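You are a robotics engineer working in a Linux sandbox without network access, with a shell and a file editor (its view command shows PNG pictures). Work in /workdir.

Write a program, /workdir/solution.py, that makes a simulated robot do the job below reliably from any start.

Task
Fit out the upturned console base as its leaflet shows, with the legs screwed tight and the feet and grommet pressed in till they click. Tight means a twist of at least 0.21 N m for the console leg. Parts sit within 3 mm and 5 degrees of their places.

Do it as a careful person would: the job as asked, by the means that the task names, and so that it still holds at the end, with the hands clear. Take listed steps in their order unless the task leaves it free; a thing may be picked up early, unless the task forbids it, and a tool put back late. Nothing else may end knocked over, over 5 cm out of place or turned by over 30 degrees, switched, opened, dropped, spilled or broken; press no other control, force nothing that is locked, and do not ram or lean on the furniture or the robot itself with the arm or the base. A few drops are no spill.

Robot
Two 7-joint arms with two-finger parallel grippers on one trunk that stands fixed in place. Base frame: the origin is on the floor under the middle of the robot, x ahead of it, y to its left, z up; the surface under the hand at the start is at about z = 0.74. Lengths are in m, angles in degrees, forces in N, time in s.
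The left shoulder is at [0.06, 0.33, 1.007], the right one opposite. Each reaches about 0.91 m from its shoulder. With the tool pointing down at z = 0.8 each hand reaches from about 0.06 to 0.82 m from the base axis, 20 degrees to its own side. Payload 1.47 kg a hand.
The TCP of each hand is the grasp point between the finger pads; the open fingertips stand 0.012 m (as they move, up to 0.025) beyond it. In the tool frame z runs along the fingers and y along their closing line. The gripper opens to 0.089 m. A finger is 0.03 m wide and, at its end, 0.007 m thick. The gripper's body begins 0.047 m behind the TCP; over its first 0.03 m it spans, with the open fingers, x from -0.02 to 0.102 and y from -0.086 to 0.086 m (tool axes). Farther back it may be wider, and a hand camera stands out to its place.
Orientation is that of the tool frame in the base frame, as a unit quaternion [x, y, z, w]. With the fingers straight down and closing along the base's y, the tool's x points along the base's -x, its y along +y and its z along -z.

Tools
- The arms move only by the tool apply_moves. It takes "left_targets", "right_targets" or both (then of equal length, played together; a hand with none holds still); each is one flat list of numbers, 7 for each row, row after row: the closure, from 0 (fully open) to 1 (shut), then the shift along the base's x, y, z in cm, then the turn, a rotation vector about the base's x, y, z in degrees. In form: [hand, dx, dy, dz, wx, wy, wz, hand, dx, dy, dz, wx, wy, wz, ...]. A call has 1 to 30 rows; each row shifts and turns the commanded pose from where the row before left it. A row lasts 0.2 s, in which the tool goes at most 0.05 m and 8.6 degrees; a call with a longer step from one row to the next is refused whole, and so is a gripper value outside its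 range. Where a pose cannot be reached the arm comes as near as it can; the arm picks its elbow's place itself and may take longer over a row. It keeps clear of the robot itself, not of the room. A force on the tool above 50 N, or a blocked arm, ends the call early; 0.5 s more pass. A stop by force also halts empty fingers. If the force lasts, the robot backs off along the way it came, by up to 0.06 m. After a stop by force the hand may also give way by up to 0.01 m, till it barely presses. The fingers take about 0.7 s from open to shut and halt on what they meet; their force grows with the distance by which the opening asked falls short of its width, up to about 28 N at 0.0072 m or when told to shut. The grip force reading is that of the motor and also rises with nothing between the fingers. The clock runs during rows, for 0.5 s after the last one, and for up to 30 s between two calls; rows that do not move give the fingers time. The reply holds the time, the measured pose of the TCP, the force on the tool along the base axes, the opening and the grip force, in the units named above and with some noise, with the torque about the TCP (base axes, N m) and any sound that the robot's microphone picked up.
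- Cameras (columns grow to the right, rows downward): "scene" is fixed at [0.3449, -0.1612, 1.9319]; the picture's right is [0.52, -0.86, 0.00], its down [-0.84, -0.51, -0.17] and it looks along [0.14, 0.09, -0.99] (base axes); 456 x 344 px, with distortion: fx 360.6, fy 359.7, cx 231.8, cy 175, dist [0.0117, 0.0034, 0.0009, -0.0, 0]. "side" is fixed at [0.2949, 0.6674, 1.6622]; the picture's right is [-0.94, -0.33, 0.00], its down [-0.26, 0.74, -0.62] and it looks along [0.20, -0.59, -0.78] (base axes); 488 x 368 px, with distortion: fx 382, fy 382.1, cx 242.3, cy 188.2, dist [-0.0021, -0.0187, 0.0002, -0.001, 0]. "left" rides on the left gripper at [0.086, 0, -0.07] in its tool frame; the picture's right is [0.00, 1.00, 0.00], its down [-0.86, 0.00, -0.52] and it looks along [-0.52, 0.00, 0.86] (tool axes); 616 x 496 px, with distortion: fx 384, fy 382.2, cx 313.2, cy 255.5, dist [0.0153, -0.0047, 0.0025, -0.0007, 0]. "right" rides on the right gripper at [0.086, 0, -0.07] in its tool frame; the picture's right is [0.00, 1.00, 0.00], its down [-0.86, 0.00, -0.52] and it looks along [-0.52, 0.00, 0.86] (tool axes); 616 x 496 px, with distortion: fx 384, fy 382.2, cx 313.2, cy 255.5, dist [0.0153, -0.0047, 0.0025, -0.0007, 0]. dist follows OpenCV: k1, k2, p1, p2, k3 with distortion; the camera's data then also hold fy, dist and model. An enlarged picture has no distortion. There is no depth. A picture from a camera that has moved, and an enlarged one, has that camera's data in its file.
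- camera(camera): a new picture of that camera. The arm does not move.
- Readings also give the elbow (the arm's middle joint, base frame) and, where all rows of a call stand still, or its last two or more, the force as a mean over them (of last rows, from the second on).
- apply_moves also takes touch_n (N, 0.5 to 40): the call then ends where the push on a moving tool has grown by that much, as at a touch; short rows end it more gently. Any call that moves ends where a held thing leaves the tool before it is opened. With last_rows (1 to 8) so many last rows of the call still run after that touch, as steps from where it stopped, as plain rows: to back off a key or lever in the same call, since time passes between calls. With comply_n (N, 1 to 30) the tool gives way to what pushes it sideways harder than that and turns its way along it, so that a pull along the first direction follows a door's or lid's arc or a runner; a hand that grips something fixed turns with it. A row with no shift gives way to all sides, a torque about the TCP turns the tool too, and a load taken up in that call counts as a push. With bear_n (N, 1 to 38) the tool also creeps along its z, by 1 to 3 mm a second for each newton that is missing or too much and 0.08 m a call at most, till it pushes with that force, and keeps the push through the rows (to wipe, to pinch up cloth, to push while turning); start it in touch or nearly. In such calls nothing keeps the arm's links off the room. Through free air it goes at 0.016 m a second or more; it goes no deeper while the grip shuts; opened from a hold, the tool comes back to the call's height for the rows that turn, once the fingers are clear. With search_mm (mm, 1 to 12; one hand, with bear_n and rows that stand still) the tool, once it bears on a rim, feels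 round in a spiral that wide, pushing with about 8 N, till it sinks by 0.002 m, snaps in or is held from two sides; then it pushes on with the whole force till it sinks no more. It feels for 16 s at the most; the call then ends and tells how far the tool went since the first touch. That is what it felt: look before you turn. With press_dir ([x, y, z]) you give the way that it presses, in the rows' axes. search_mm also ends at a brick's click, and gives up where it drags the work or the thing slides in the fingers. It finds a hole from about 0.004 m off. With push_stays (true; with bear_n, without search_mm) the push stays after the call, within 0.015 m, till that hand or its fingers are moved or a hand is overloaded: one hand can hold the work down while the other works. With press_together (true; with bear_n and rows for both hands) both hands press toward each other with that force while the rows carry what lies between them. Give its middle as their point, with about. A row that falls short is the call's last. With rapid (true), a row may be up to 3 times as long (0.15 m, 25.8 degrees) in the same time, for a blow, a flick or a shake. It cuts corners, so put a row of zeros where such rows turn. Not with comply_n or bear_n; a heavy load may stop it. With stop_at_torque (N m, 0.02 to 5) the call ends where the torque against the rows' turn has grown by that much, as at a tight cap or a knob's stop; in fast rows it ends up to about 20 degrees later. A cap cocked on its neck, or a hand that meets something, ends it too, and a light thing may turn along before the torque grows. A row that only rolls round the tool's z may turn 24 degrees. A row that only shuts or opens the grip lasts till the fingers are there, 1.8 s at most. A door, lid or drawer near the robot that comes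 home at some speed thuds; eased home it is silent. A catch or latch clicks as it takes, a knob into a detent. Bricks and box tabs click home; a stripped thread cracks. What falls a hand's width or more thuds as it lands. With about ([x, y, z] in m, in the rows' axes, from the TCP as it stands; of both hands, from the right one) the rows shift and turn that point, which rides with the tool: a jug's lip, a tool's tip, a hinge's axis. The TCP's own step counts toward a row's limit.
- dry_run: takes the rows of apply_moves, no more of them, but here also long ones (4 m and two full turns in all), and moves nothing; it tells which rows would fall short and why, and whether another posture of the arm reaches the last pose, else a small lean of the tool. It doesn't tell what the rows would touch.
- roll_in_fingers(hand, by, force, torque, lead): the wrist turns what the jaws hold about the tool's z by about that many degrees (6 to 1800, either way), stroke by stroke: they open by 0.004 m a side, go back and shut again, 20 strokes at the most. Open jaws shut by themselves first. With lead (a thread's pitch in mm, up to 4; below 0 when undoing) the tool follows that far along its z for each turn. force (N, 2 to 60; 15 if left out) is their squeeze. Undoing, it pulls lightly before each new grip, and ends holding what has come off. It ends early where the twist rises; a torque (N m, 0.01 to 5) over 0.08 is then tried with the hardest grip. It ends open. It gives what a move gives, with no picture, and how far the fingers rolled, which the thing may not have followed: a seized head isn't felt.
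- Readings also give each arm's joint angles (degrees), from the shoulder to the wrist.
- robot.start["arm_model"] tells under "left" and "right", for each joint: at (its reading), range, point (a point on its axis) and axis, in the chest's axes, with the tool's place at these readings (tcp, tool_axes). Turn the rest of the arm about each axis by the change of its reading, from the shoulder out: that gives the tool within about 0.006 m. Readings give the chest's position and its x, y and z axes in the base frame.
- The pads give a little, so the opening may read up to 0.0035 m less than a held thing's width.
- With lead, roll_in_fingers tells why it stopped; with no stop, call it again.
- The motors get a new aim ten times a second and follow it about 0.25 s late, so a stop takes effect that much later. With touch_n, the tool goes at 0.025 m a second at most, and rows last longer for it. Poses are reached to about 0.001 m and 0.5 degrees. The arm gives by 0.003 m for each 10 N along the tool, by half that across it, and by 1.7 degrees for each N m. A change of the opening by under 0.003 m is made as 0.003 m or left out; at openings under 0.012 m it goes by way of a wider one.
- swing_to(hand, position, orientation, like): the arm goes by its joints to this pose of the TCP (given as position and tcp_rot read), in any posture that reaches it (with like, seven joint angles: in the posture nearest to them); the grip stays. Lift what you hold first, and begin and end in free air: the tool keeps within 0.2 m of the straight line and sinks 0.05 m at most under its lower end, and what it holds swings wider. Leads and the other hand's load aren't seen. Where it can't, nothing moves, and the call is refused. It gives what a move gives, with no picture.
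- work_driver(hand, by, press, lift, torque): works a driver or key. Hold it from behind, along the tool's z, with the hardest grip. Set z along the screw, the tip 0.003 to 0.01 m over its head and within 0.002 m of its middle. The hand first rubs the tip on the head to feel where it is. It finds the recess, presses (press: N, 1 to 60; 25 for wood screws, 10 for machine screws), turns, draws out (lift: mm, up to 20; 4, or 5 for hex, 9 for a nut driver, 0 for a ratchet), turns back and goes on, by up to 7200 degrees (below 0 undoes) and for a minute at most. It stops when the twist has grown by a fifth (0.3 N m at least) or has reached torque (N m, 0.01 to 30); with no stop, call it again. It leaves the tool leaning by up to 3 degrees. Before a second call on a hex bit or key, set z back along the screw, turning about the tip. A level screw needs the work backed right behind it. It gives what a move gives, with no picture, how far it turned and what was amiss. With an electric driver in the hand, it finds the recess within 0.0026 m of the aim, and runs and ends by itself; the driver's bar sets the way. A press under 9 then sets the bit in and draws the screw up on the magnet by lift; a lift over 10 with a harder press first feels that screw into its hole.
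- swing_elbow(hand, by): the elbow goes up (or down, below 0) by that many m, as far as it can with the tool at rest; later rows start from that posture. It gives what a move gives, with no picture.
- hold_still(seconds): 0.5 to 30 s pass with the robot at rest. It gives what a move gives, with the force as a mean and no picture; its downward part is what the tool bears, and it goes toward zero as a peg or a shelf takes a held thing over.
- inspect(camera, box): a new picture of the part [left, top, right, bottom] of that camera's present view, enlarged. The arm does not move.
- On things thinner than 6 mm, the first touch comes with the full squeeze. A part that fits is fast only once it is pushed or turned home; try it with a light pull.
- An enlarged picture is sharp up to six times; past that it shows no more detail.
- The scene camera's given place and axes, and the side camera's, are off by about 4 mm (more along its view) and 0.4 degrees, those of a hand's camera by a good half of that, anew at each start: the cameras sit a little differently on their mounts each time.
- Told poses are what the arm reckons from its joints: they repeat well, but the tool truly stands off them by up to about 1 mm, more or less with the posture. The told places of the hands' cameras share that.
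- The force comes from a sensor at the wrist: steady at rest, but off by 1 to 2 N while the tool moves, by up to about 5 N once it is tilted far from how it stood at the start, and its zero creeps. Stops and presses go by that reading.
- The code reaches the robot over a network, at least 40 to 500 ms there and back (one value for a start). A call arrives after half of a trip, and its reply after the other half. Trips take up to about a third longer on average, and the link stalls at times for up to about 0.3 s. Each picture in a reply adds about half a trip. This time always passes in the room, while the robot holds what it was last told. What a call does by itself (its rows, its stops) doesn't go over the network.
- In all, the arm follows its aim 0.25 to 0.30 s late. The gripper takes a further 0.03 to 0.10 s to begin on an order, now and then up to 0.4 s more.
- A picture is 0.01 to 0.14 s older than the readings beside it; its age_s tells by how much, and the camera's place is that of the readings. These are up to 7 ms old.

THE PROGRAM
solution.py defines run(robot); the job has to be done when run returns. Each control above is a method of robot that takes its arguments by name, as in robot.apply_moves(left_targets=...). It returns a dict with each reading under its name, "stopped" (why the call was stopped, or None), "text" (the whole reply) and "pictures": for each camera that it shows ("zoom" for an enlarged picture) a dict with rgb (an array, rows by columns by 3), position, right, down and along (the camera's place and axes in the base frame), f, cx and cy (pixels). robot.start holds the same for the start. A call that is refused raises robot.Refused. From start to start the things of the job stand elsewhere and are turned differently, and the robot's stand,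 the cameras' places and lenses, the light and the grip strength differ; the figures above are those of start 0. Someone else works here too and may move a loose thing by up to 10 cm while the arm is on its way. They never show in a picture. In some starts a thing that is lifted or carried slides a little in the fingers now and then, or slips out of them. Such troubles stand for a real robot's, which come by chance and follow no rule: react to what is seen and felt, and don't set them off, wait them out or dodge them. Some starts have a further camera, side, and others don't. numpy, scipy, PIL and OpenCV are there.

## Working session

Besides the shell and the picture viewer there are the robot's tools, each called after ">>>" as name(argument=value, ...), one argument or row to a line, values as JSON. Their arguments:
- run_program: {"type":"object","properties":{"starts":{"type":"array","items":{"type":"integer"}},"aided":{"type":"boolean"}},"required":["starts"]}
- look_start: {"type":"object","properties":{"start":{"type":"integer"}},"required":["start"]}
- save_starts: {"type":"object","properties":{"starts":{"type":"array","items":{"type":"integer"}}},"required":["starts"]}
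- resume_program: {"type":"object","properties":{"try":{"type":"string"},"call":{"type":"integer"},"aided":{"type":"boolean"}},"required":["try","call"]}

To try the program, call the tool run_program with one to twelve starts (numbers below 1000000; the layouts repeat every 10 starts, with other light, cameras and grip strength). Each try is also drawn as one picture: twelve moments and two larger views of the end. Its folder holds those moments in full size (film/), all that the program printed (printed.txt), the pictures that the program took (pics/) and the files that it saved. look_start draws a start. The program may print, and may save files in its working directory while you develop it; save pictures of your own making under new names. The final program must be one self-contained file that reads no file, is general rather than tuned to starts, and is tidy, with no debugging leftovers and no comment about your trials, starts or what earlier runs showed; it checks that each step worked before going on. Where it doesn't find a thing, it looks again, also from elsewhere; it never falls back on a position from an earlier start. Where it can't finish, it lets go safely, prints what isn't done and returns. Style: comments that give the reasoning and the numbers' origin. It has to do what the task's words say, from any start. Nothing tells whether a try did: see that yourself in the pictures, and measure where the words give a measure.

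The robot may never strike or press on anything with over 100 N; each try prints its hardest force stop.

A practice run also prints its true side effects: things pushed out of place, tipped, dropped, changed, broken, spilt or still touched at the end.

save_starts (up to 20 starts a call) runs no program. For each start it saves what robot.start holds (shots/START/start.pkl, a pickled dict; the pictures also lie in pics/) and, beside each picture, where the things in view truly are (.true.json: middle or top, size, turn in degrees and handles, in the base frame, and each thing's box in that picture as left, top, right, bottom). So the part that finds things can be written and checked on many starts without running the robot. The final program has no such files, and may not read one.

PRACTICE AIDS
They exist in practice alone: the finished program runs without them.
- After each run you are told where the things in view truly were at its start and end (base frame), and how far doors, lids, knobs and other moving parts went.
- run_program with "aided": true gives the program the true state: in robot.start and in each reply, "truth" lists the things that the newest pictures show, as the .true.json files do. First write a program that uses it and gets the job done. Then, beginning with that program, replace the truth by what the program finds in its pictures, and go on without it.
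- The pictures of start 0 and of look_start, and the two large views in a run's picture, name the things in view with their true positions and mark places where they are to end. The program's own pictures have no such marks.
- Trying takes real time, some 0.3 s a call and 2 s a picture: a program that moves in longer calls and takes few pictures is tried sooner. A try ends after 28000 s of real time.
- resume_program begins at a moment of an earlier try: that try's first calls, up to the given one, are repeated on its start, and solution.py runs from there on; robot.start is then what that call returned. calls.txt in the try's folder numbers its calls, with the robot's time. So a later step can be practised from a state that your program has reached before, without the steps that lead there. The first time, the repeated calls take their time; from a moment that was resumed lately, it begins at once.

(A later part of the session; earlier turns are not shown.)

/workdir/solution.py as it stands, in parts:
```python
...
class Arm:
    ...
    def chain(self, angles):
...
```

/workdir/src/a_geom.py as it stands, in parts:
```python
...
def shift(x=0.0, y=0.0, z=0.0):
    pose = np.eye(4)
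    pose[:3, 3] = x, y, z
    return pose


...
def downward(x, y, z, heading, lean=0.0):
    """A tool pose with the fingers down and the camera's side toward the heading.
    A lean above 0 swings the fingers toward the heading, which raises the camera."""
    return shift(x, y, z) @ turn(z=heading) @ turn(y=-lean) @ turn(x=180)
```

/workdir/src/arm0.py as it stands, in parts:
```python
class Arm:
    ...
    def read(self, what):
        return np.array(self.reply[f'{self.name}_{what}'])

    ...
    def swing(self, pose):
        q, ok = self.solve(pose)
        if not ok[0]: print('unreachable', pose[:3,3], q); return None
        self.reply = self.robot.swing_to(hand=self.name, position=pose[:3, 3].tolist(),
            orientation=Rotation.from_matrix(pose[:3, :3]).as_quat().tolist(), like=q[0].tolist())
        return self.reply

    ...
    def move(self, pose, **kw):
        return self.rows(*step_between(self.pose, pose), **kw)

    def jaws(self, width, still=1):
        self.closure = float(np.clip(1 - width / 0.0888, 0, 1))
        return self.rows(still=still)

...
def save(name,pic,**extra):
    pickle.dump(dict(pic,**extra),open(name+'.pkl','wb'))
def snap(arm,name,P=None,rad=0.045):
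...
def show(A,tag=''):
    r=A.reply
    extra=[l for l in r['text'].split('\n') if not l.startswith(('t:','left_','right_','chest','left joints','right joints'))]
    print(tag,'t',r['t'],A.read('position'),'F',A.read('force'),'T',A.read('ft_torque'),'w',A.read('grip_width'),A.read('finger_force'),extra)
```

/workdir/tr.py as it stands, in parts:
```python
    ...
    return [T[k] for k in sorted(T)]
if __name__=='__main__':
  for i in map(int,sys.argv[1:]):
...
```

>>> run_program(
  starts=[0,6],
  aided=true,
)

```text
start 0: the program ran to its end; ended at 99 s after 81 calls; force stops 0; side effects: none; picture: runs/004_start0/film.png
truly, at the start (base frame, m): leg plate middle [0.319, 0.116, 0.751], turned -22.0 degrees; leg plate middle [0.434, -0.078, 0.751], turned -14.0 degrees; leg plate middle [0.742, 0.159, 0.751], turned 166.0 degrees; leg plate middle [0.51, -0.35, 0.755], turned -90.0 degrees; plinth board middle [0.62, 0.416, 0.775], turned 180.0 degrees; plinth board middle [0.62, -0.456, 0.775], turned 0.0 degrees; console leg middle [0.429, -0.002, 0.756], turned -127.0 degrees; glide foot middle [0.764, 0.285, 0.751], turned -63.0 degrees; console leg middle [0.38, -0.454, 0.756], turned 41.0 degrees; glide foot middle [0.414, -0.197, 0.751], turned -173.0 degrees; console leg middle [0.721, 0.056, 0.756], turned -125.0 degrees; glide foot middle [0.325, 0.042, 0.751], turned 126.0 degrees; console leg middle [0.811, -0.274, 0.756], turned -156.0 degrees; glide foot middle [0.324, -0.21, 0.751], turned -179.0 degrees; cable grommet middle [0.743, -0.361, 0.751], turned -119.0 degrees; console base middle [0.585, -0.02, 0.773], turned -90.0 degrees
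truly, at the end (base frame, m): leg plate middle [0.319, 0.116, 0.751], turned -22.0 degrees; leg plate middle [0.434, -0.078, 0.751], turned -14.0 degrees; leg plate middle [0.742, 0.159, 0.751], turned 166.0 degrees; leg plate middle [0.51, -0.35, 0.755], turned -90.0 degrees; plinth board middle [0.62, 0.416, 0.775], turned 180.0 degrees; plinth board middle [0.62, -0.456, 0.775], turned 0.0 degrees; console leg middle [0.429, -0.002, 0.756], turned -127.0 degrees; glide foot middle [0.764, 0.285, 0.751], turned -63.0 degrees; console leg middle [0.38, -0.454, 0.756], turned 41.0 degrees; glide foot middle [0.414, -0.197, 0.751], turned -173.0 degrees; console leg middle [0.721, 0.056, 0.756], turned -125.0 degrees; glide foot middle [0.325, 0.042, 0.751], turned 126.0 degrees; console leg middle [0.811, -0.274, 0.756], turned -156.0 degrees; glide foot middle [0.324, -0.21, 0.751], turned -179.0 degrees; cable grommet middle [0.743, -0.361, 0.751], turned -119.0 degrees
  97.2  61.7] [ 2.5269 -0.0934 -2.3     0.0902 -0.2199 -0.4171  0.2776] None
swing 0.7 1.5 [-0.3  0.1  0.1] [ 0.2297 -0.      0.    ] [  8.8  -1.5   0.2 124.5  58.2  63.3  68. ] [-0.2594  0.0684  0.2    -0.0038  0.2627  0.0982 -0.2063] None
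swing 1.0 2.3 [ 0.2 -0.5 -0.2] [-0.     -0.1146  0.    ] [ -3.7 -35.1  -0.2 134.5  -0.1  80.7  -3.8] [ 0.1448  0.0908 -0.2    -0.1767 -0.104   0.1894  0.0359] None
swing 1.0 2.1 [-0.3 -0.6  0.2] [-0.     -0.2292  0.2292] [30.  28.5  0.7 81.2 -0.3 70.4 30.9] [-0.567   0.1712  0.7    -0.3121 -0.3053  0.2454  0.3346] None
swing 1.1 2.7 [ 0.4 -0.1 -0.2] [ 0.     -0.1621  0.    ] [ 31.   29.   -0.5  83.8   0.4  67.3 120.4] [ 0.433   0.0069 -0.5     0.0086  0.3947  0.0889 -0.1653] None
swing 2.0 4.4 [-0.1  0.7  0.1] [ 0.1621 -0.     -0.    ] [ 29.9  29.    0.8  83.8  -0.5  67.3 -59.1] [-0.667   0.0069  0.8     0.0086 -0.5053  0.0889  0.3347] None
swing 1.2 3.0 [ 0.  -0.4 -0.4] [-0.1367  0.07    0.0871] [ 34.4  20.5  -2.6 104.2 -21.   35.7  47.3] [ 2.3418  0.0021 -2.6     0.0442  1.483  -0.2014 -0.8131] None
swing 0.9 2.0 [ 0.2  0.  -0.1] [0.1327 0.077  0.0929] [27.8 41.9  0.6 66.5  8.8 89.3 27. ] [-0.3655 -0.1668  0.6     0.2093 -0.4965 -0.1358  0.3841] None
swing 1.8 4.1 [ 0.2 -0.7 -0.4] [ 0.1042 -0.1242  0.0983] [  29.7   29.5    1.2   84.5   -0.7   66.1 -138.9] [-0.867   0.0975  1.2    -0.3189 -0.7053  0.3259  0.5348] None
swing 1.8 4.5 [0.3 0.2 0.5] [-0.0398  0.0359  0.2256] [ 41.4 -21.9   2.2 125.3 -14.5  62.6  49. ] [-2.6377 -0.0965  2.2     0.1468  0.9912 -0.2532 -0.4676] None
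swing 0.6 1.4 [ 0.   0.1 -0.1] [-0.2256  0.0359 -0.0398] [ 23.2 -39.2  -0.9 138.5  -8.9  62.3  25.3] [ 0.9674 -0.0408 -0.9    -0.0047 -0.4997  0.0139  0.3582] None
swing 0.8 1.6 [ 0.2  0.  -0.1] [-0.1129 -0.1898 -0.0199] [ -8.  -43.2  -0.4 141.    3.   62.6  -9.3] [ 0.4365  0.0861 -0.4    -0.1599 -0.2521  0.2409  0.1426] None
swing 0.9 1.9 [-0.3 -0.2  1.3] [ 0.0199 -0.4157 -0.1129] [-6.2  6.7  2.  97.1  1.5 56.7 -5. ] [-1.8348  0.3393  2.     -0.3516 -0.2994  0.4503  0.102 ] None
swing 0.8 2.1 [ 0.4  1.1 -0.1] [-0.     -0.1898 -0.    ] [12.3  8.4 -0.5 94.7 -4.6 57.6 13.5] [ 0.3989  0.01   -0.5    -0.0987  0.2027  0.3047 -0.3018] None
swing 0.5 1.2 [-0.1 -0.2  0.3] [ 0.1129 -0.3028  0.0199] [26.4 19.4  0.3 79.4 -9.9 63.8 29.7] [-0.2289  0.2351  0.3    -0.4859 -0.0224  0.533  -0.0063] None
swing 0.8 2.0 [0.2 0.6 0. ] [-0.      0.1146  0.1146] [ -3.5 -35.3  -0.2 134.8  -0.2  80.4  -3.6] [ 0.301  -0.1169 -0.2     0.1201 -0.2053 -0.0987  0.2009] None

start 6: the program ran to its end; ended at 135 s after 81 calls; force stops 0; side effects: none; picture: runs/004_start6/film.png
truly, at the start (base frame, m): leg plate middle [0.447, 0.238, 0.751], turned 38.0 degrees; leg plate middle [0.819, -0.308, 0.751], turned 180.0 degrees; leg plate middle [0.756, 0.227, 0.751], turned 149.0 degrees; leg plate middle [0.51, -0.3, 0.755], turned -90.0 degrees; plinth board middle [0.526, 0.457, 0.771], turned 6.0 degrees; plinth board middle [0.62, -0.406, 0.775], turned 0.0 degrees; console leg middle [0.433, 0.061, 0.756], turned -19.0 degrees; glide foot middle [0.369, 0.223, 0.751], turned -161.0 degrees; console leg middle [0.514, -0.183, 0.768], turned -173.0 degrees; glide foot middle [0.412, -0.163, 0.751], turned -112.0 degrees; console leg middle [0.569, 0.231, 0.768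], turned -95.0 degrees; glide foot middle [0.735, 0.317, 0.751], turned -177.0 degrees; console leg middle [0.63, -0.213, 0.768], turned -145.0 degrees; glide foot middle [0.342, -0.303, 0.751], turned 23.0 degrees; cable grommet middle [0.743, -0.179, 0.752], turned -139.0 degrees; console base middle [0.585, 0.03, 0.773], turned -90.0 degrees
truly, at the end (base frame, m): leg plate middle [0.447, 0.238, 0.751], turned 38.0 degrees; leg plate middle [0.819, -0.308, 0.751], turned 180.0 degrees; leg plate middle [0.756, 0.227, 0.751], turned 149.0 degrees; leg plate middle [0.51, -0.3, 0.755], turned -90.0 degrees; plinth board middle [0.526, 0.457, 0.771], turned 6.0 degrees; plinth board middle [0.62, -0.406, 0.775], turned 0.0 degrees; console leg middle [0.433, 0.061, 0.756], turned -19.0 degrees; glide foot middle [0.369, 0.223, 0.751], turned -161.0 degrees; console leg middle [0.514, -0.183, 0.768], turned -173.0 degrees; glide foot middle [0.412, -0.163, 0.751], turned -112.0 degrees; console leg middle [0.569, 0.231, 0.768], turned -95.0 degrees; glide foot middle [0.735, 0.317, 0.751], turned -177.0 degrees; console leg middle [0.63, -0.213, 0.768], turned -145.0 degrees; glide foot middle [0.342, -0.303, 0.751], turned 23.0 degrees; cable grommet middle [0.743, -0.179, 0.752], turned -139.0 degrees

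swing 0.9 2.4 [-0.1  0.1 -0.5] [-0.1327 -0.0784  0.2154] [  8.7  -1.5   0.3 124.3  57.7  63.4  68.4] [-0.3752  0.0965  0.3    -0.1779 -0.2224  0.1714  0.1435] None
swing 1.3 3.1 [ 0.4 -0.1 -0.3] [-0.  0.  0.] [ -3.4 -35.3  -0.3 134.7  -0.2  80.6  -3.6] [ 0.4097 -0.0984 -0.3     0.0668 -0.2031  0.0263  0.2059] None
swing 1.3 3.3 [-0.2  1.3 -0.5] [ 0.2292  0.1146 -0.2292] [33.9 34.6  0.7 71.6 -0.6 73.8 34.4] [-0.5525 -0.1209  0.7     0.1446 -0.5968 -0.0275 -0.0352] None
swing 1.3 3.7 [ 0.2 -0.6  0.4] [ 0.081 -0.081  0.   ] [ 34.8  35.4  -0.5  73.7   0.3  71.  124.4] [ 0.3475  0.2466 -0.5    -0.3377  0.3032  0.1873 -0.0352] None
swing 2.1 5.2 [0.1 0.3 0.3] [-0.      0.1621  0.1621] [ 33.6  35.    1.2  74.3  -0.8  70.6 -54.9] [-0.8525 -0.1534  1.2     0.2623 -0.7968 -0.2127  0.6648] None
swing 1.3 3.9 [-0.4  0.2 -0.2] [ 0.1366 -0.1785 -0.087 ] [ 37.2  25.8  -1.   95.9 -22.1  40.   51. ] [ 0.8262  0.056  -1.     -0.088   0.845   0.0031 -0.6745] None
swing 0.9 2.8 [ 0.2 -0.4 -0.5] [-0.      0.3028  0.    ] [31.8 49.6  0.2 53.4 10.1 93.7 31.1] [ 0.0194 -0.4506  0.2     0.6113 -0.2984 -0.5868  0.1228] None
swing 2.0 5.0 [ 0.1 -0.1  0.8] [-0.02   -0.2284 -0.0158] [  33.1   35.6    2.    75.1   -1.1   69.4 -134.9] [-1.3525  0.1408  2.     -0.09   -1.0968  0.0454  0.6647] None
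swing 2.0 5.5 [ 0.1  0.3 -0.4] [ 0.1327 -0.077  -0.0929] [ 44.6 -14.6   3.9 118.4 -15.6  63.7  53.8] [-4.5264  0.05    3.9    -0.0753  1.1504 -0.076  -1.1116] None
swing 1.1 2.9 [ -5.2 -34.3  -1.2] [ 0.1924 -0.077  -0.4315] [ 28.6 -29.6   5.3 131.4  -9.4  61.7  36.4] [-2.1396  4.7665  5.3    -3.7224  1.9751 -0.6444  1.8881] stopped (right hand): the arm was blocked; the commanded pose is now the measured one
swing 1.0 2.4 [0.4 0.6 0.1] [ 0.1327 -0.077  -0.0929] [  2.3 -43.9  -0.2 141.5  -1.   62.5   2.3] [ 0.1497  0.0036 -0.2     0.0179 -0.1797  0.0595 -0.0799] None
swing 1.2 2.8 [-0.5  0.   0. ] [ 0.1328 -0.1898 -0.093 ] [ 1.9  6.3 -0.9 97.4 -0.5 56.5  1.1] [ 0.7872  0.2291 -0.9    -0.3773 -0.0471  0.3401 -0.18  ] None
swing 0.7 2.2 [-0.  -0.4  0.3] [ 0.2456 -0.077  -0.073 ] [12.5 11.2  5.2 91.  -8.2 59.1 20.4] [-4.5754  0.2183  5.2    -0.2901 -1.4563  0.3763  0.8046] None
swing 1.0 2.9 [-0.3  0.8  0.1] [ 0.1327 -0.077  -0.0929] [ 30.5  25.1   0.5  71.  -11.3  67.1  33.7] [-0.4766  0.0684  0.5    -0.1515 -0.2667  0.2235 -0.0879] None
swing 1.1 3.1 [0.1 0.  0.3] [-0.      0.1146  0.1146] [ -3.5 -35.3  -0.3 134.8  -0.1  80.3  -3.6] [ 0.2916 -0.1255 -0.3     0.1892 -0.1021 -0.2676  0.2136] None
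```

```bash
cd /workdir; cat > mont.py <<'E'
import cv2,sys,numpy as np,pickle
def mont(out,cols,sc,ims,names=None):
    o=[]
    for k,i in enumerate(ims):
        i=cv2.resize(np.ascontiguousarray(i),None,fx=sc,fy=sc,interpolation=cv2.INTER_CUBIC if sc>=1 else cv2.INTER_AREA)
        if names: cv2.putText(i,names[k],(4,14),0,0.45,(0,255,255),1)
        o.append(i)
    h=max(i.shape[0] for i in o);w=max(i.shape[1] for i in o)
    rows=(len(o)+cols-1)//cols
    M=np.zeros((rows*h,cols*w,3),np.uint8)
    for k,i in enumerate(o): M[k//cols*h:k//cols*h+i.shape[0],k%cols*w:k%cols*w+i.shape[1]]=i
    cv2.imwrite(out,M)
if __name__=='__main__':
    out,cols,sc,rot=sys.argv[1],int(sys.argv[2]),float(sys.argv[3]),int(sys.argv[4])
    ims=[pickle.load(open(f,'rb'))['rgb'][...,::-1] if f.endswith('pkl') else cv2.imread(f) for f in sys.argv[5:]]
    mont(out,cols,sc,[i[::-1,::-1] if rot else i for i in ims],[f.split('/')[-1][:-4] for f in sys.argv[5:]])
E
R=runs/004_start6; grep -n -i "stopped\|refus\|unreach" runs/004*/printed.txt; ls $R/film; sed -n 58,66p $R/calls.txt; python3 mont.py v/a.png 3 0.8 1 $R/room?.pkl $R/sv_right2.pkl $R/sv_right3.pkl $R/sv_right4.pkl;  python3 mont.py v/b.png 4 0.9 0 $R/film/09* shots/{1,2,3,4,5,6,16}/pics/000_side.png
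```

```text
runs/004_start6/printed.txt:25:swing 1.1 2.9 [ -5.2 -34.3  -1.2] [ 0.1924 -0.077  -0.4315] [ 28.6 -29.6   5.3 131.4  -9.4  61.7  36.4] [-2.1396  4.7665  5.3    -3.7224  1.9751 -0.6444  1.8881] stopped (right hand): the arm was blocked; the commanded pose is now the measured one
00_0s.png
01_14s.png
02_26s.png
03_41s.png
04_54s.png
05_66s.png
06_71s.png
07_83s.png
08_95s.png
09_111s.png
10_126s.png
11_135s.png
58 99.3 s apply_moves
59 99.7 s camera
60 104.3 s swing_to
61 105.4 s apply_moves
62 105.8 s camera
63 110.9 s swing_to
64 112.1 s apply_moves
65 112.5 s camera
66 115.0 s swing_to
```

View /workdir/v/a.png

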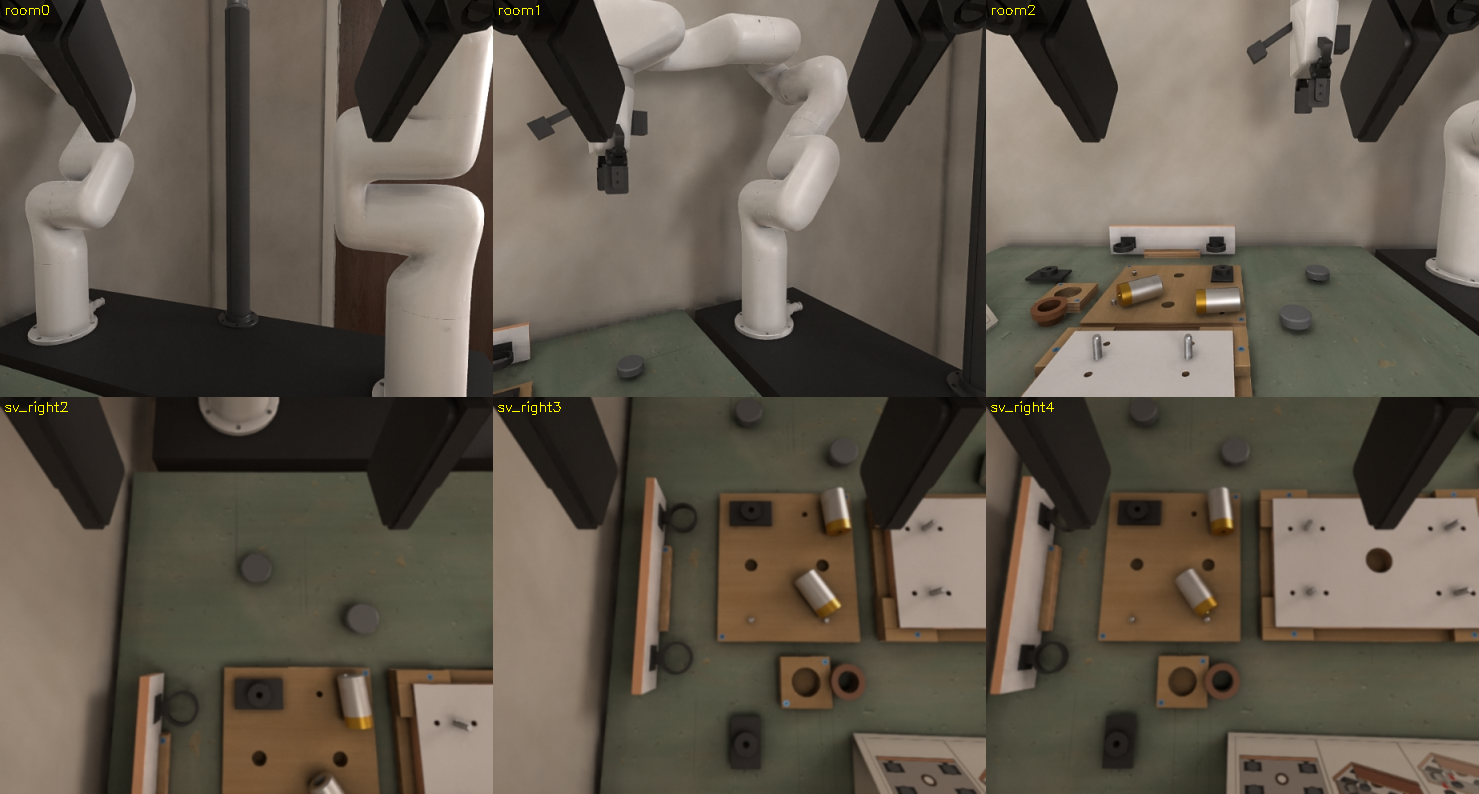

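View /workdir/v/b.png

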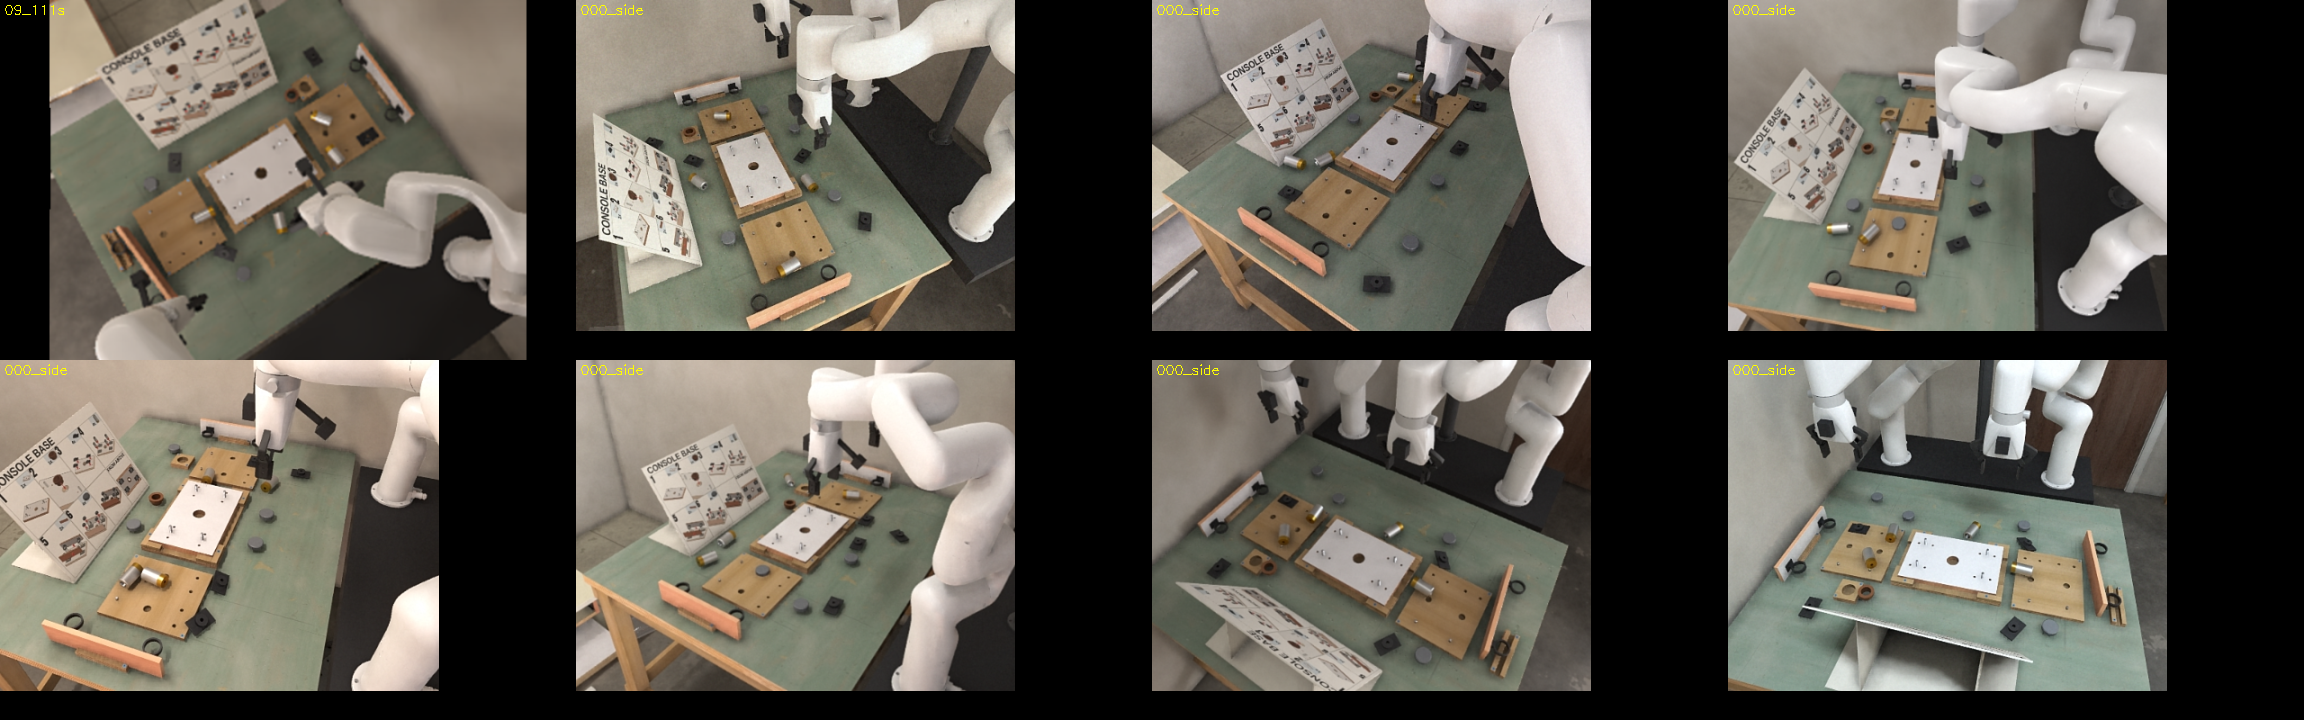

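```bash
cd /workdir; cat > t2.py <<'E'
def run(robot):
    L=Arm(robot,'left');R=Arm(robot,'right')
    def both(name):
        r=robot.hold_still(seconds=0.5);L.reply=R.reply=r
        for cam in('left','scene','side'):
            pic=robot.camera(camera=cam)['pictures'][cam];save(f'{name}_{cam}',pic,q=R.read('joint angles'),ql=L.read('joint angles'),tool=R.pose,width=float(R.read('grip_width')))
    L.swing(downward(0.4,0.35,1.05,0))
    R.swing(downward(0.45,-0.33,1.05,0));R.jaws(0,4)
    R.swing(downward(0.55,-0.52,1.0,-90,70));show(R)
    R.rows([0,-0.14,0],speed=0.025,touch_n=3);show(R,'wall')
    R.rows([0,0.05,0])
    R.swing(downward(0.55,-0.33,0.86,0))
    L.swing(downward(0.4,0.15,1.15,90,-59));both('arm0')
    R.swing(downward(0.55,-0.1,0.9,90));R.jaws(0.03,4);L.swing(downward(0.5,0.2,1.07,90,-59));both('arm1')
    R.jaws(0.0888,4);both('arm2')
    R.swing(downward(0.55,-0.1,0.9,0));R.jaws(0.05,4);both('arm3')
    R.swing(downward(0.45,-0.33,1.05,0));R.jaws(0.0888)
    for k,(h,lean,z,dx) in enumerate([(0,0,0.95,0),(90,0,0.93,0),(-90,0,0.93,0),(0,25,0.93,0.03),(0,-20,0.9,-0.06),(-170,0,0.92,0)]):
        L.swing(downward(0.56+dx,-0.08,z,h,lean));L.rows(still=1);snap(L,f'cal_left{k}')
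    for k,T in enumerate([downward(0.62,0.3,0.9,-90),downward(0.62,0.3,0.9,90),downward(0.62,0.22,0.86,-90,-35),downward(0.42,0.31,0.82,150,-35),downward(0.525,0.3,0.86,-90,15),downward(0.62,0.342,0.86,0,0)]):
        L.rows([0,0,0.05]);L.swing(shift(z=0.05)@T);L.move(T);snap(L,f'pl{k}',[0.525,0.31,0.77],0.05)
    L.jaws(0.03,3);L.move(downward(0.62,0.342,0.80,0),speed=0.025,touch_n=5);show(L);L.jaws(0,3);show(L)
    L.rows([0,0,0.08]);show(L);snap(L,'plheld')
    L.swing(downward(0.5,0.0,0.9,90));L.rows(still=3);show(L);snap(L,'plheld2')
    R.swing(downward(0.66,-0.25,0.92,-50,-45));snap(R,'plside')
    for w in (0.08,0.07,0.06,0.05,0.04,0.03,0.02,0.012,0):
        R.jaws(w,1);show(R,w);snap(R,f'fing{int(w*1000):02d}')
E
cat src/a_geom.py src/arm0.py t2.py > solution.py
```

```text
(no output)
```

>>> run_program(
  starts=[11],
  aided=true,
)

```text
start 11: the program ran to its end; ended at 154 s after 107 calls; force stops 0; side effects: pl plinth l is still touched; picture: runs/005_start11/film.png
truly, at the start (base frame, m): leg plate middle [0.348, 0.201, 0.751], turned 55.0 degrees; leg plate middle [0.762, -0.243, 0.751], turned 132.0 degrees; leg plate middle [0.408, -0.114, 0.751], turned 36.0 degrees; leg plate middle [0.877, -0.39, 0.751], turned 136.0 degrees; plinth board middle [0.62, 0.316, 0.775], turned 180.0 degrees; plinth board middle [0.62, -0.556, 0.775], turned 0.0 degrees; console leg middle [0.613, 0.249, 0.768], turned -172.0 degrees; glide foot middle [0.391, 0.086, 0.751], turned 155.0 degrees; console leg middle [0.768, -0.14, 0.756], turned 117.0 degrees; glide foot middle [0.38, -0.247, 0.751], turned -48.0 degrees; console leg middle [0.44, 0.009, 0.756], turned -82.0 degrees; glide foot middle [0.735, 0.096, 0.751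], turned -85.0 degrees; console leg middle [0.611, -0.408, 0.768], turned -26.0 degrees; glide foot middle [0.452, -0.398, 0.751], turned -142.0 degrees; cable grommet middle [0.745, -0.38, 0.754], turned -90.0 degrees; console base middle [0.585, -0.12, 0.773], turned -90.0 degrees
truly, at the end (base frame, m): leg plate middle [0.348, 0.201, 0.751], turned 55.0 degrees; leg plate middle [0.762, -0.243, 0.751], turned 132.0 degrees; leg plate middle [0.408, -0.114, 0.751], turned 36.0 degrees; leg plate middle [0.877, -0.39, 0.751], turned 136.0 degrees; plinth board middle [0.526, -0.001, 0.874], turned -90.0 degrees; plinth board middle [0.62, -0.556, 0.775], turned 0.0 degrees; console leg middle [0.613, 0.249, 0.768], turned -172.0 degrees; glide foot middle [0.391, 0.086, 0.751], turned 155.0 degrees; console leg middle [0.768, -0.14, 0.756], turned 117.0 degrees; glide foot middle [0.38, -0.247, 0.751], turned -48.0 degrees; console leg middle [0.44, 0.009, 0.756], turned -82.0 degrees; glide foot middle [0.735, 0.096, 0.751], turned -85.0 degrees; console leg middle [0.611, -0.408, 0.768], turned -26.0 degrees; glide foot middle [0.452, -0.398, 0.751], turned -142.0 degrees; cable grommet middle [0.745, -0.38, 0.754], turned -90.0 degrees; console base middle [0.585, -0.12, 0.773], turned -90.0 degrees
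 t 13.5 [ 0.5501 -0.5208  0.9999] F [-0.2  0.  -0.2] T [-0.03 -0.04  0.01] w 0.0 22.2 []
wall t 18.9 [ 0.5506 -0.6223  1.0007] F [-0.3  0.7  0.2] T [-0.03 -0.04  0.02] w 0.0 22.8 ["stopped in row 23 (right hand): the force on the tool changed by as much as was asked; the commanded pose now lies on the row's line, as far along as the tool got"]
 t 129.1 [0.6203 0.3418 0.8006] F [-0.3  0.   0. ] T [ 0.   -0.05  0.01] w 0.0301 0.0 []
 t 130.8 [0.6202 0.3417 0.8006] F [ 0.1 -0.1  0. ] T [-0.01 -0.12  0.  ] w 0.0121 28.0 []
 t 132.2 [0.6199 0.3421 0.8811] F [ 0.1 -0.1 -1.1] T [0.02 0.02 0.01] w 0.0121 28.0 []
 t 137.6 [ 0.5003 -0.0001  0.9   ] F [ 0.   0.2 -1.4] T [-0.01  0.01  0.02] w 0.0121 27.8 []
unreachable [ 0.66 -0.25  0.92] [[ -6.6048  82.8067   0.      -1.4836  37.0052 127.5206  58.7913]]
0.08 t 139.7 [ 0.45 -0.33  1.05] F [-0.3 -0.2  0. ] T [ 0.04 -0.05  0.  ] w 0.0803 0.0 []
0.07 t 141.4 [ 0.45   -0.33    1.0501] F [-0.3 -0.1 -0.1] T [ 0.03 -0.05  0.  ] w 0.0704 0.1 []
0.06 t 143.5 [ 0.45 -0.33  1.05] F [-0.3 -0.2 -0.1] T [ 0.03 -0.05  0.  ] w 0.0605 0.0 []
0.05 t 145.1 [ 0.45   -0.33    1.0501] F [-0.1 -0.3 -0.2] T [ 0.05 -0.03  0.  ] w 0.0505 0.2 []
0.04 t 146.7 [ 0.45   -0.33    1.0501] F [-0.2 -0.2 -0.2] T [ 0.04 -0.04  0.  ] w 0.0397 0.0 []
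0.03 t 148.3 [ 0.45 -0.33  1.05] F [-0.2 -0.2 -0.2] T [ 0.04 -0.04  0.  ] w 0.0295 0.0 []
0.02 t 149.9 [ 0.45 -0.33  1.05] F [-0.2 -0.1 -0.1] T [ 0.04 -0.04  0.  ] w 0.0195 0.1 []
0.012 t 151.6 [ 0.45   -0.33    1.0501] F [-0.2 -0.1 -0.1] T [ 0.03 -0.04  0.  ] w 0.0115 0.1 []
0 t 153.2 [ 0.45 -0.33  1.05] F [-0.2 -0.1 -0.1] T [ 0.03 -0.04  0.  ] w 0.0 22.6 []
```

```bash
cd /workdir; R=runs/005_start11; python3 mont.py v/a.png 3 1 1 $R/arm?_left.pkl $R/plheld.pkl $R/plheld2.pkl;  python3 mont.py v/b.png 3 1 1 $R/pl{2,3,5}.pkl $R/pl{2,3,4}z.pkl
```

```text
(no output)
```

View /workdir/v/a.png

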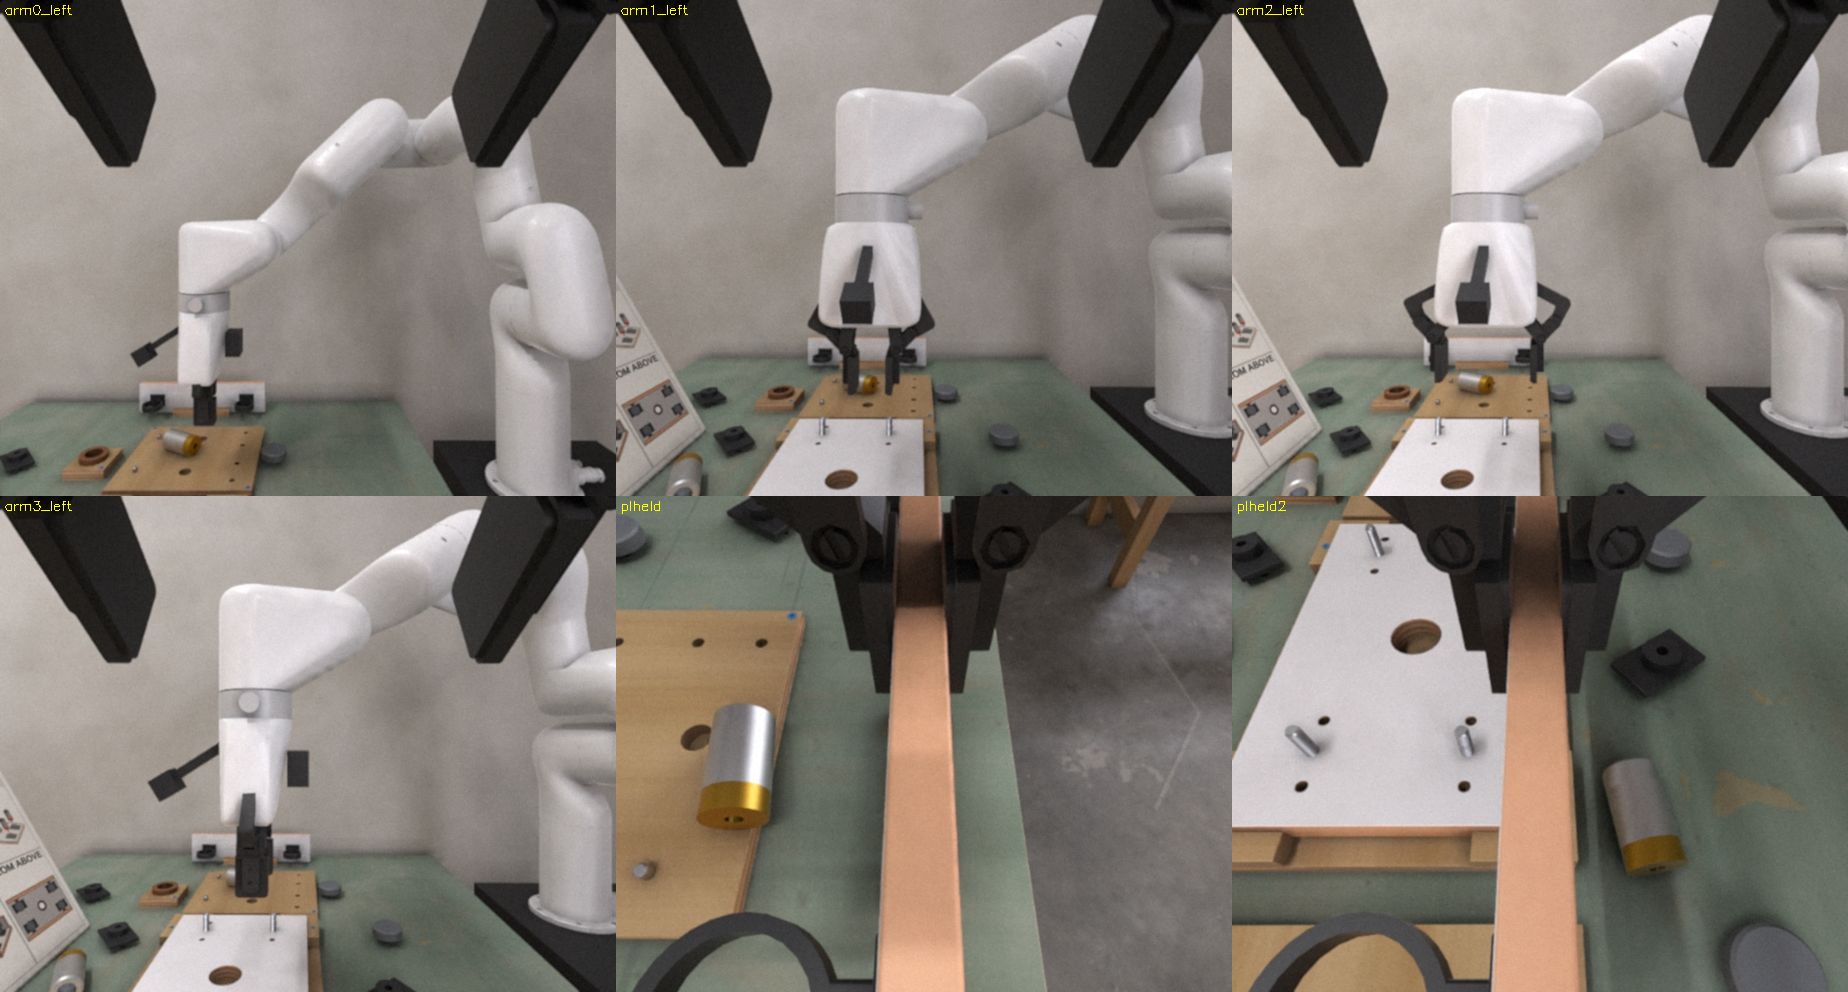

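View /workdir/v/b.png

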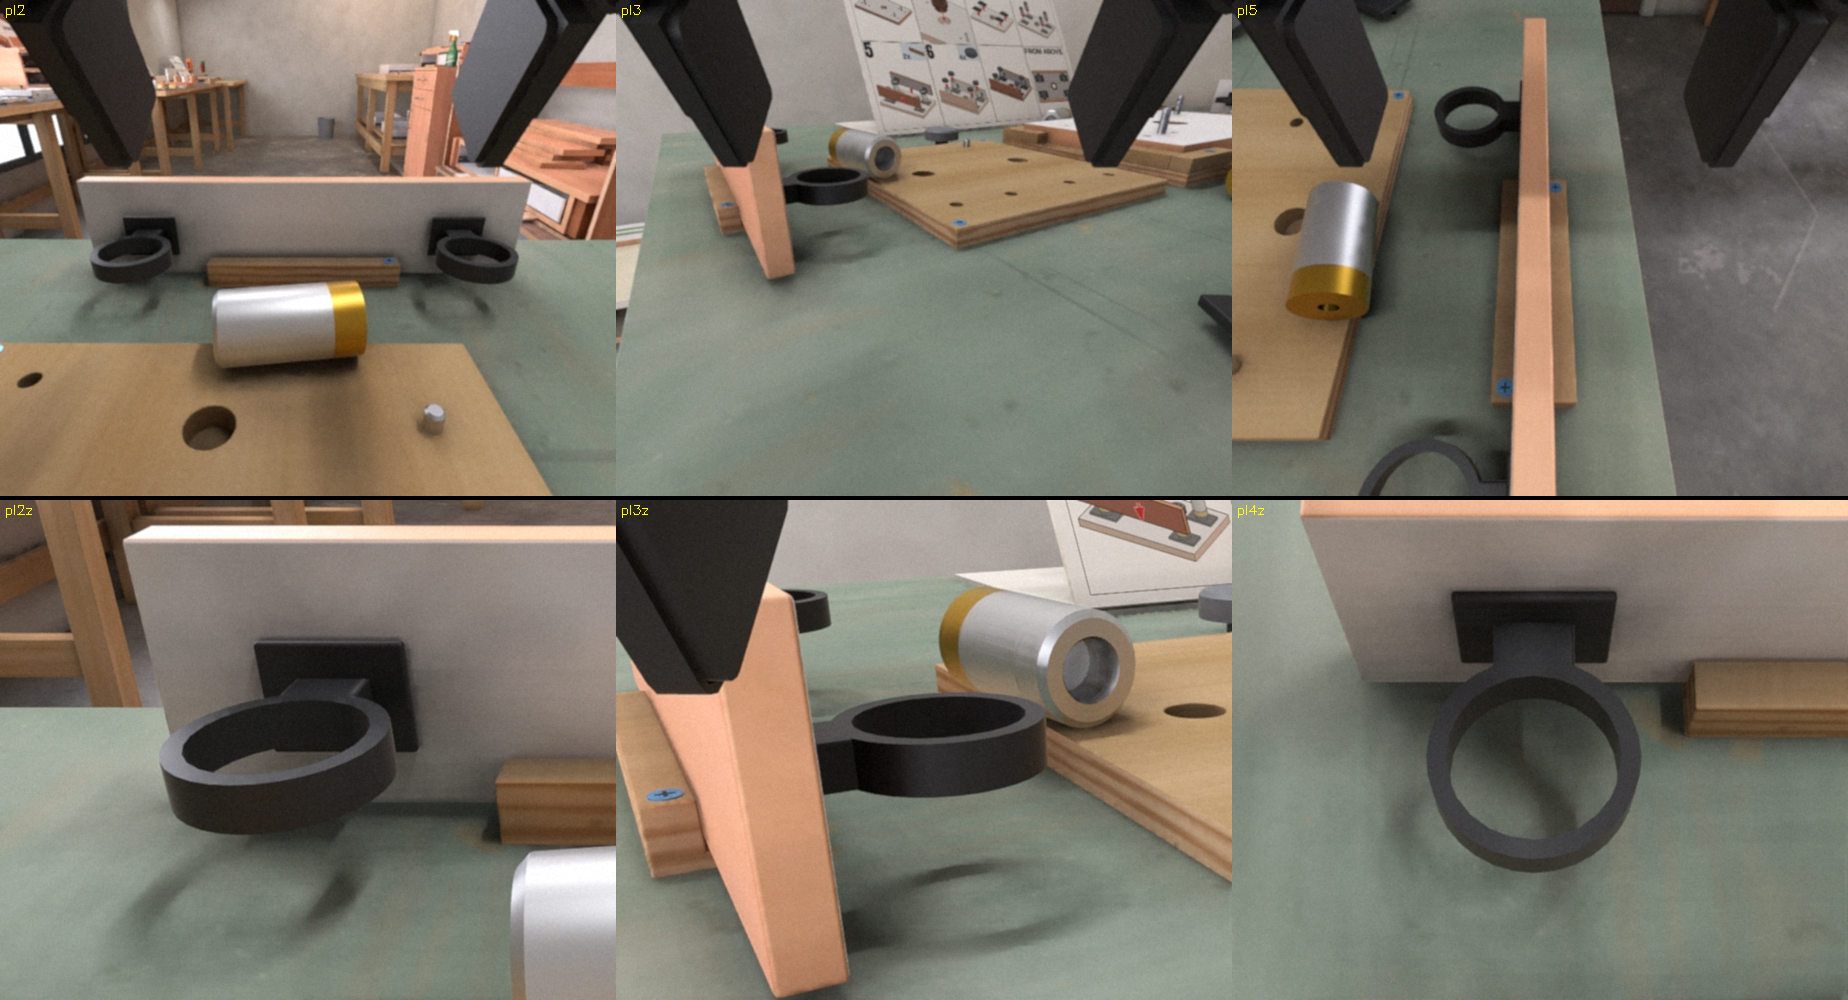

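```bash
cd /workdir; cat > ov_arm.py <<'E'
import solution as S,pickle,numpy as np,cv2
from mont import mont
def spheres(A,q):
    T,p,a=A.chain(np.array([q]));T,p,a=T[0],p[0],a[0]
    sg=1 if A.name=='right' else -1
    up=a[2]*sg;fore=a[4]*sg;z=T[:3,2]
    return [(p[1]+0.09*a[1],0.055),(p[1]+0.12*up+0.09*a[1],0.055),(p[1]+0.13*up,0.055),(p[1]+0.2*up-0.01*a[3],0.055),(p[3]-0.04*up-0.055*a[3],0.05),(p[3]-0.065*a[3],0.05),(p[3],0.05),(p[3]+0.05*a[3],0.05),(p[4]-0.26*fore+0.045*a[3],0.05),(p[4]-0.25*fore,0.05),(p[4]-0.17*fore,0.045),(p[4]-0.12*fore-0.03*a[5],0.04),(p[4]-0.06*fore-0.06*a[5],0.04),(p[4]-0.06*a[5],0.042),(p[4],0.045),(p[4]+0.03*a[5],0.045),(p[6],0.048),(p[6]+0.06*z,0.04)]
ims=[]
for i,c in((0,'scene'),(1,'scene'),(3,'scene'),(7,'scene'),(2,'scene'),(4,'side')):
    class R: start=pickle.load(open(f'shots/{i}/start.pkl','rb'))
    pic=R.start['pictures'][c];im=cv2.resize(pic['rgb'][...,::-1],None,fx=1.4,fy=1.4)
    for n in('left','right'):
        A=S.Arm(R,n)
        for P,r in spheres(A,R.start[n+'_joint angles']):
            d=P-pic['position'];z=d@pic['along']
            cv2.circle(im,(int(1.4*(d@pic['right']/z*pic['f']+pic['cx'])),int(1.4*(d@pic['down']/z*pic['f']+pic['cy']))),int(1.4*r/z*pic['f']),(0,0,255),1)
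    ims.append(im)
mont('v/a.png',3,1,ims)
print([round(P[1]-r,3) for P,r in spheres(A,[28.6,-29.6,5.3,131.4,-9.4,61.7,36.4])])
print([round(P[0]-r,3) for P,r in spheres(A,[28.6,-29.6,5.3,131.4,-9.4,61.7,36.4])])
print([round(P[1]-r,3) for P,r in spheres(A,[2.3,-43.9,-0.2,141.5,-1,62.5,2.3])])
print([round(P[1]-r,3) for P,r in spheres(A,[23.2,-39.2,-0.9,138.5,-8.9,62.3,25.3])])
E
python3 ov_arm.py
```

```text
[np.float64(-0.306), np.float64(-0.334), np.float64(-0.416), np.float64(-0.441), np.float64(-0.46), np.float64(-0.477), np.float64(-0.423), np.float64(-0.381), np.float64(-0.33), np.float64(-0.363), np.float64(-0.315), np.float64(-0.308), np.float64(-0.3), np.float64(-0.271), np.float64(-0.226), np.float64(-0.202), np.float64(-0.183), np.float64(-0.175)]
[np.float64(-0.038), np.float64(-0.09), np.float64(-0.051), np.float64(-0.076), np.float64(-0.032), np.float64(-0.044), np.float64(-0.079), np.float64(-0.107), np.float64(-0.024), np.float64(0.008), np.float64(0.079), np.float64(0.142), np.float64(0.209), np.float64(0.256), np.float64(0.219), np.float64(0.203), np.float64(0.307), np.float64(0.335)]
[np.float64(-0.295), np.float64(-0.298), np.float64(-0.389), np.float64(-0.4), np.float64(-0.44), np.float64(-0.452), np.float64(-0.387), np.float64(-0.337), np.float64(-0.338), np.float64(-0.383), np.float64(-0.375), np.float64(-0.398), np.float64(-0.426), np.float64(-0.426), np.float64(-0.369), np.float64(-0.339), np.float64(-0.368), np.float64(-0.361)]
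[np.float64(-0.302), np.float64(-0.332), np.float64(-0.417), np.float64(-0.444), np.float64(-0.478), np.float64(-0.498), np.float64(-0.437), np.float64(-0.391), np.float64(-0.361), np.float64(-0.398), np.float64(-0.363), np.float64(-0.366), np.float64(-0.371), np.float64(-0.35), np.float64(-0.299), np.float64(-0.272), np.float64(-0.269), np.float64(-0.261)]
```

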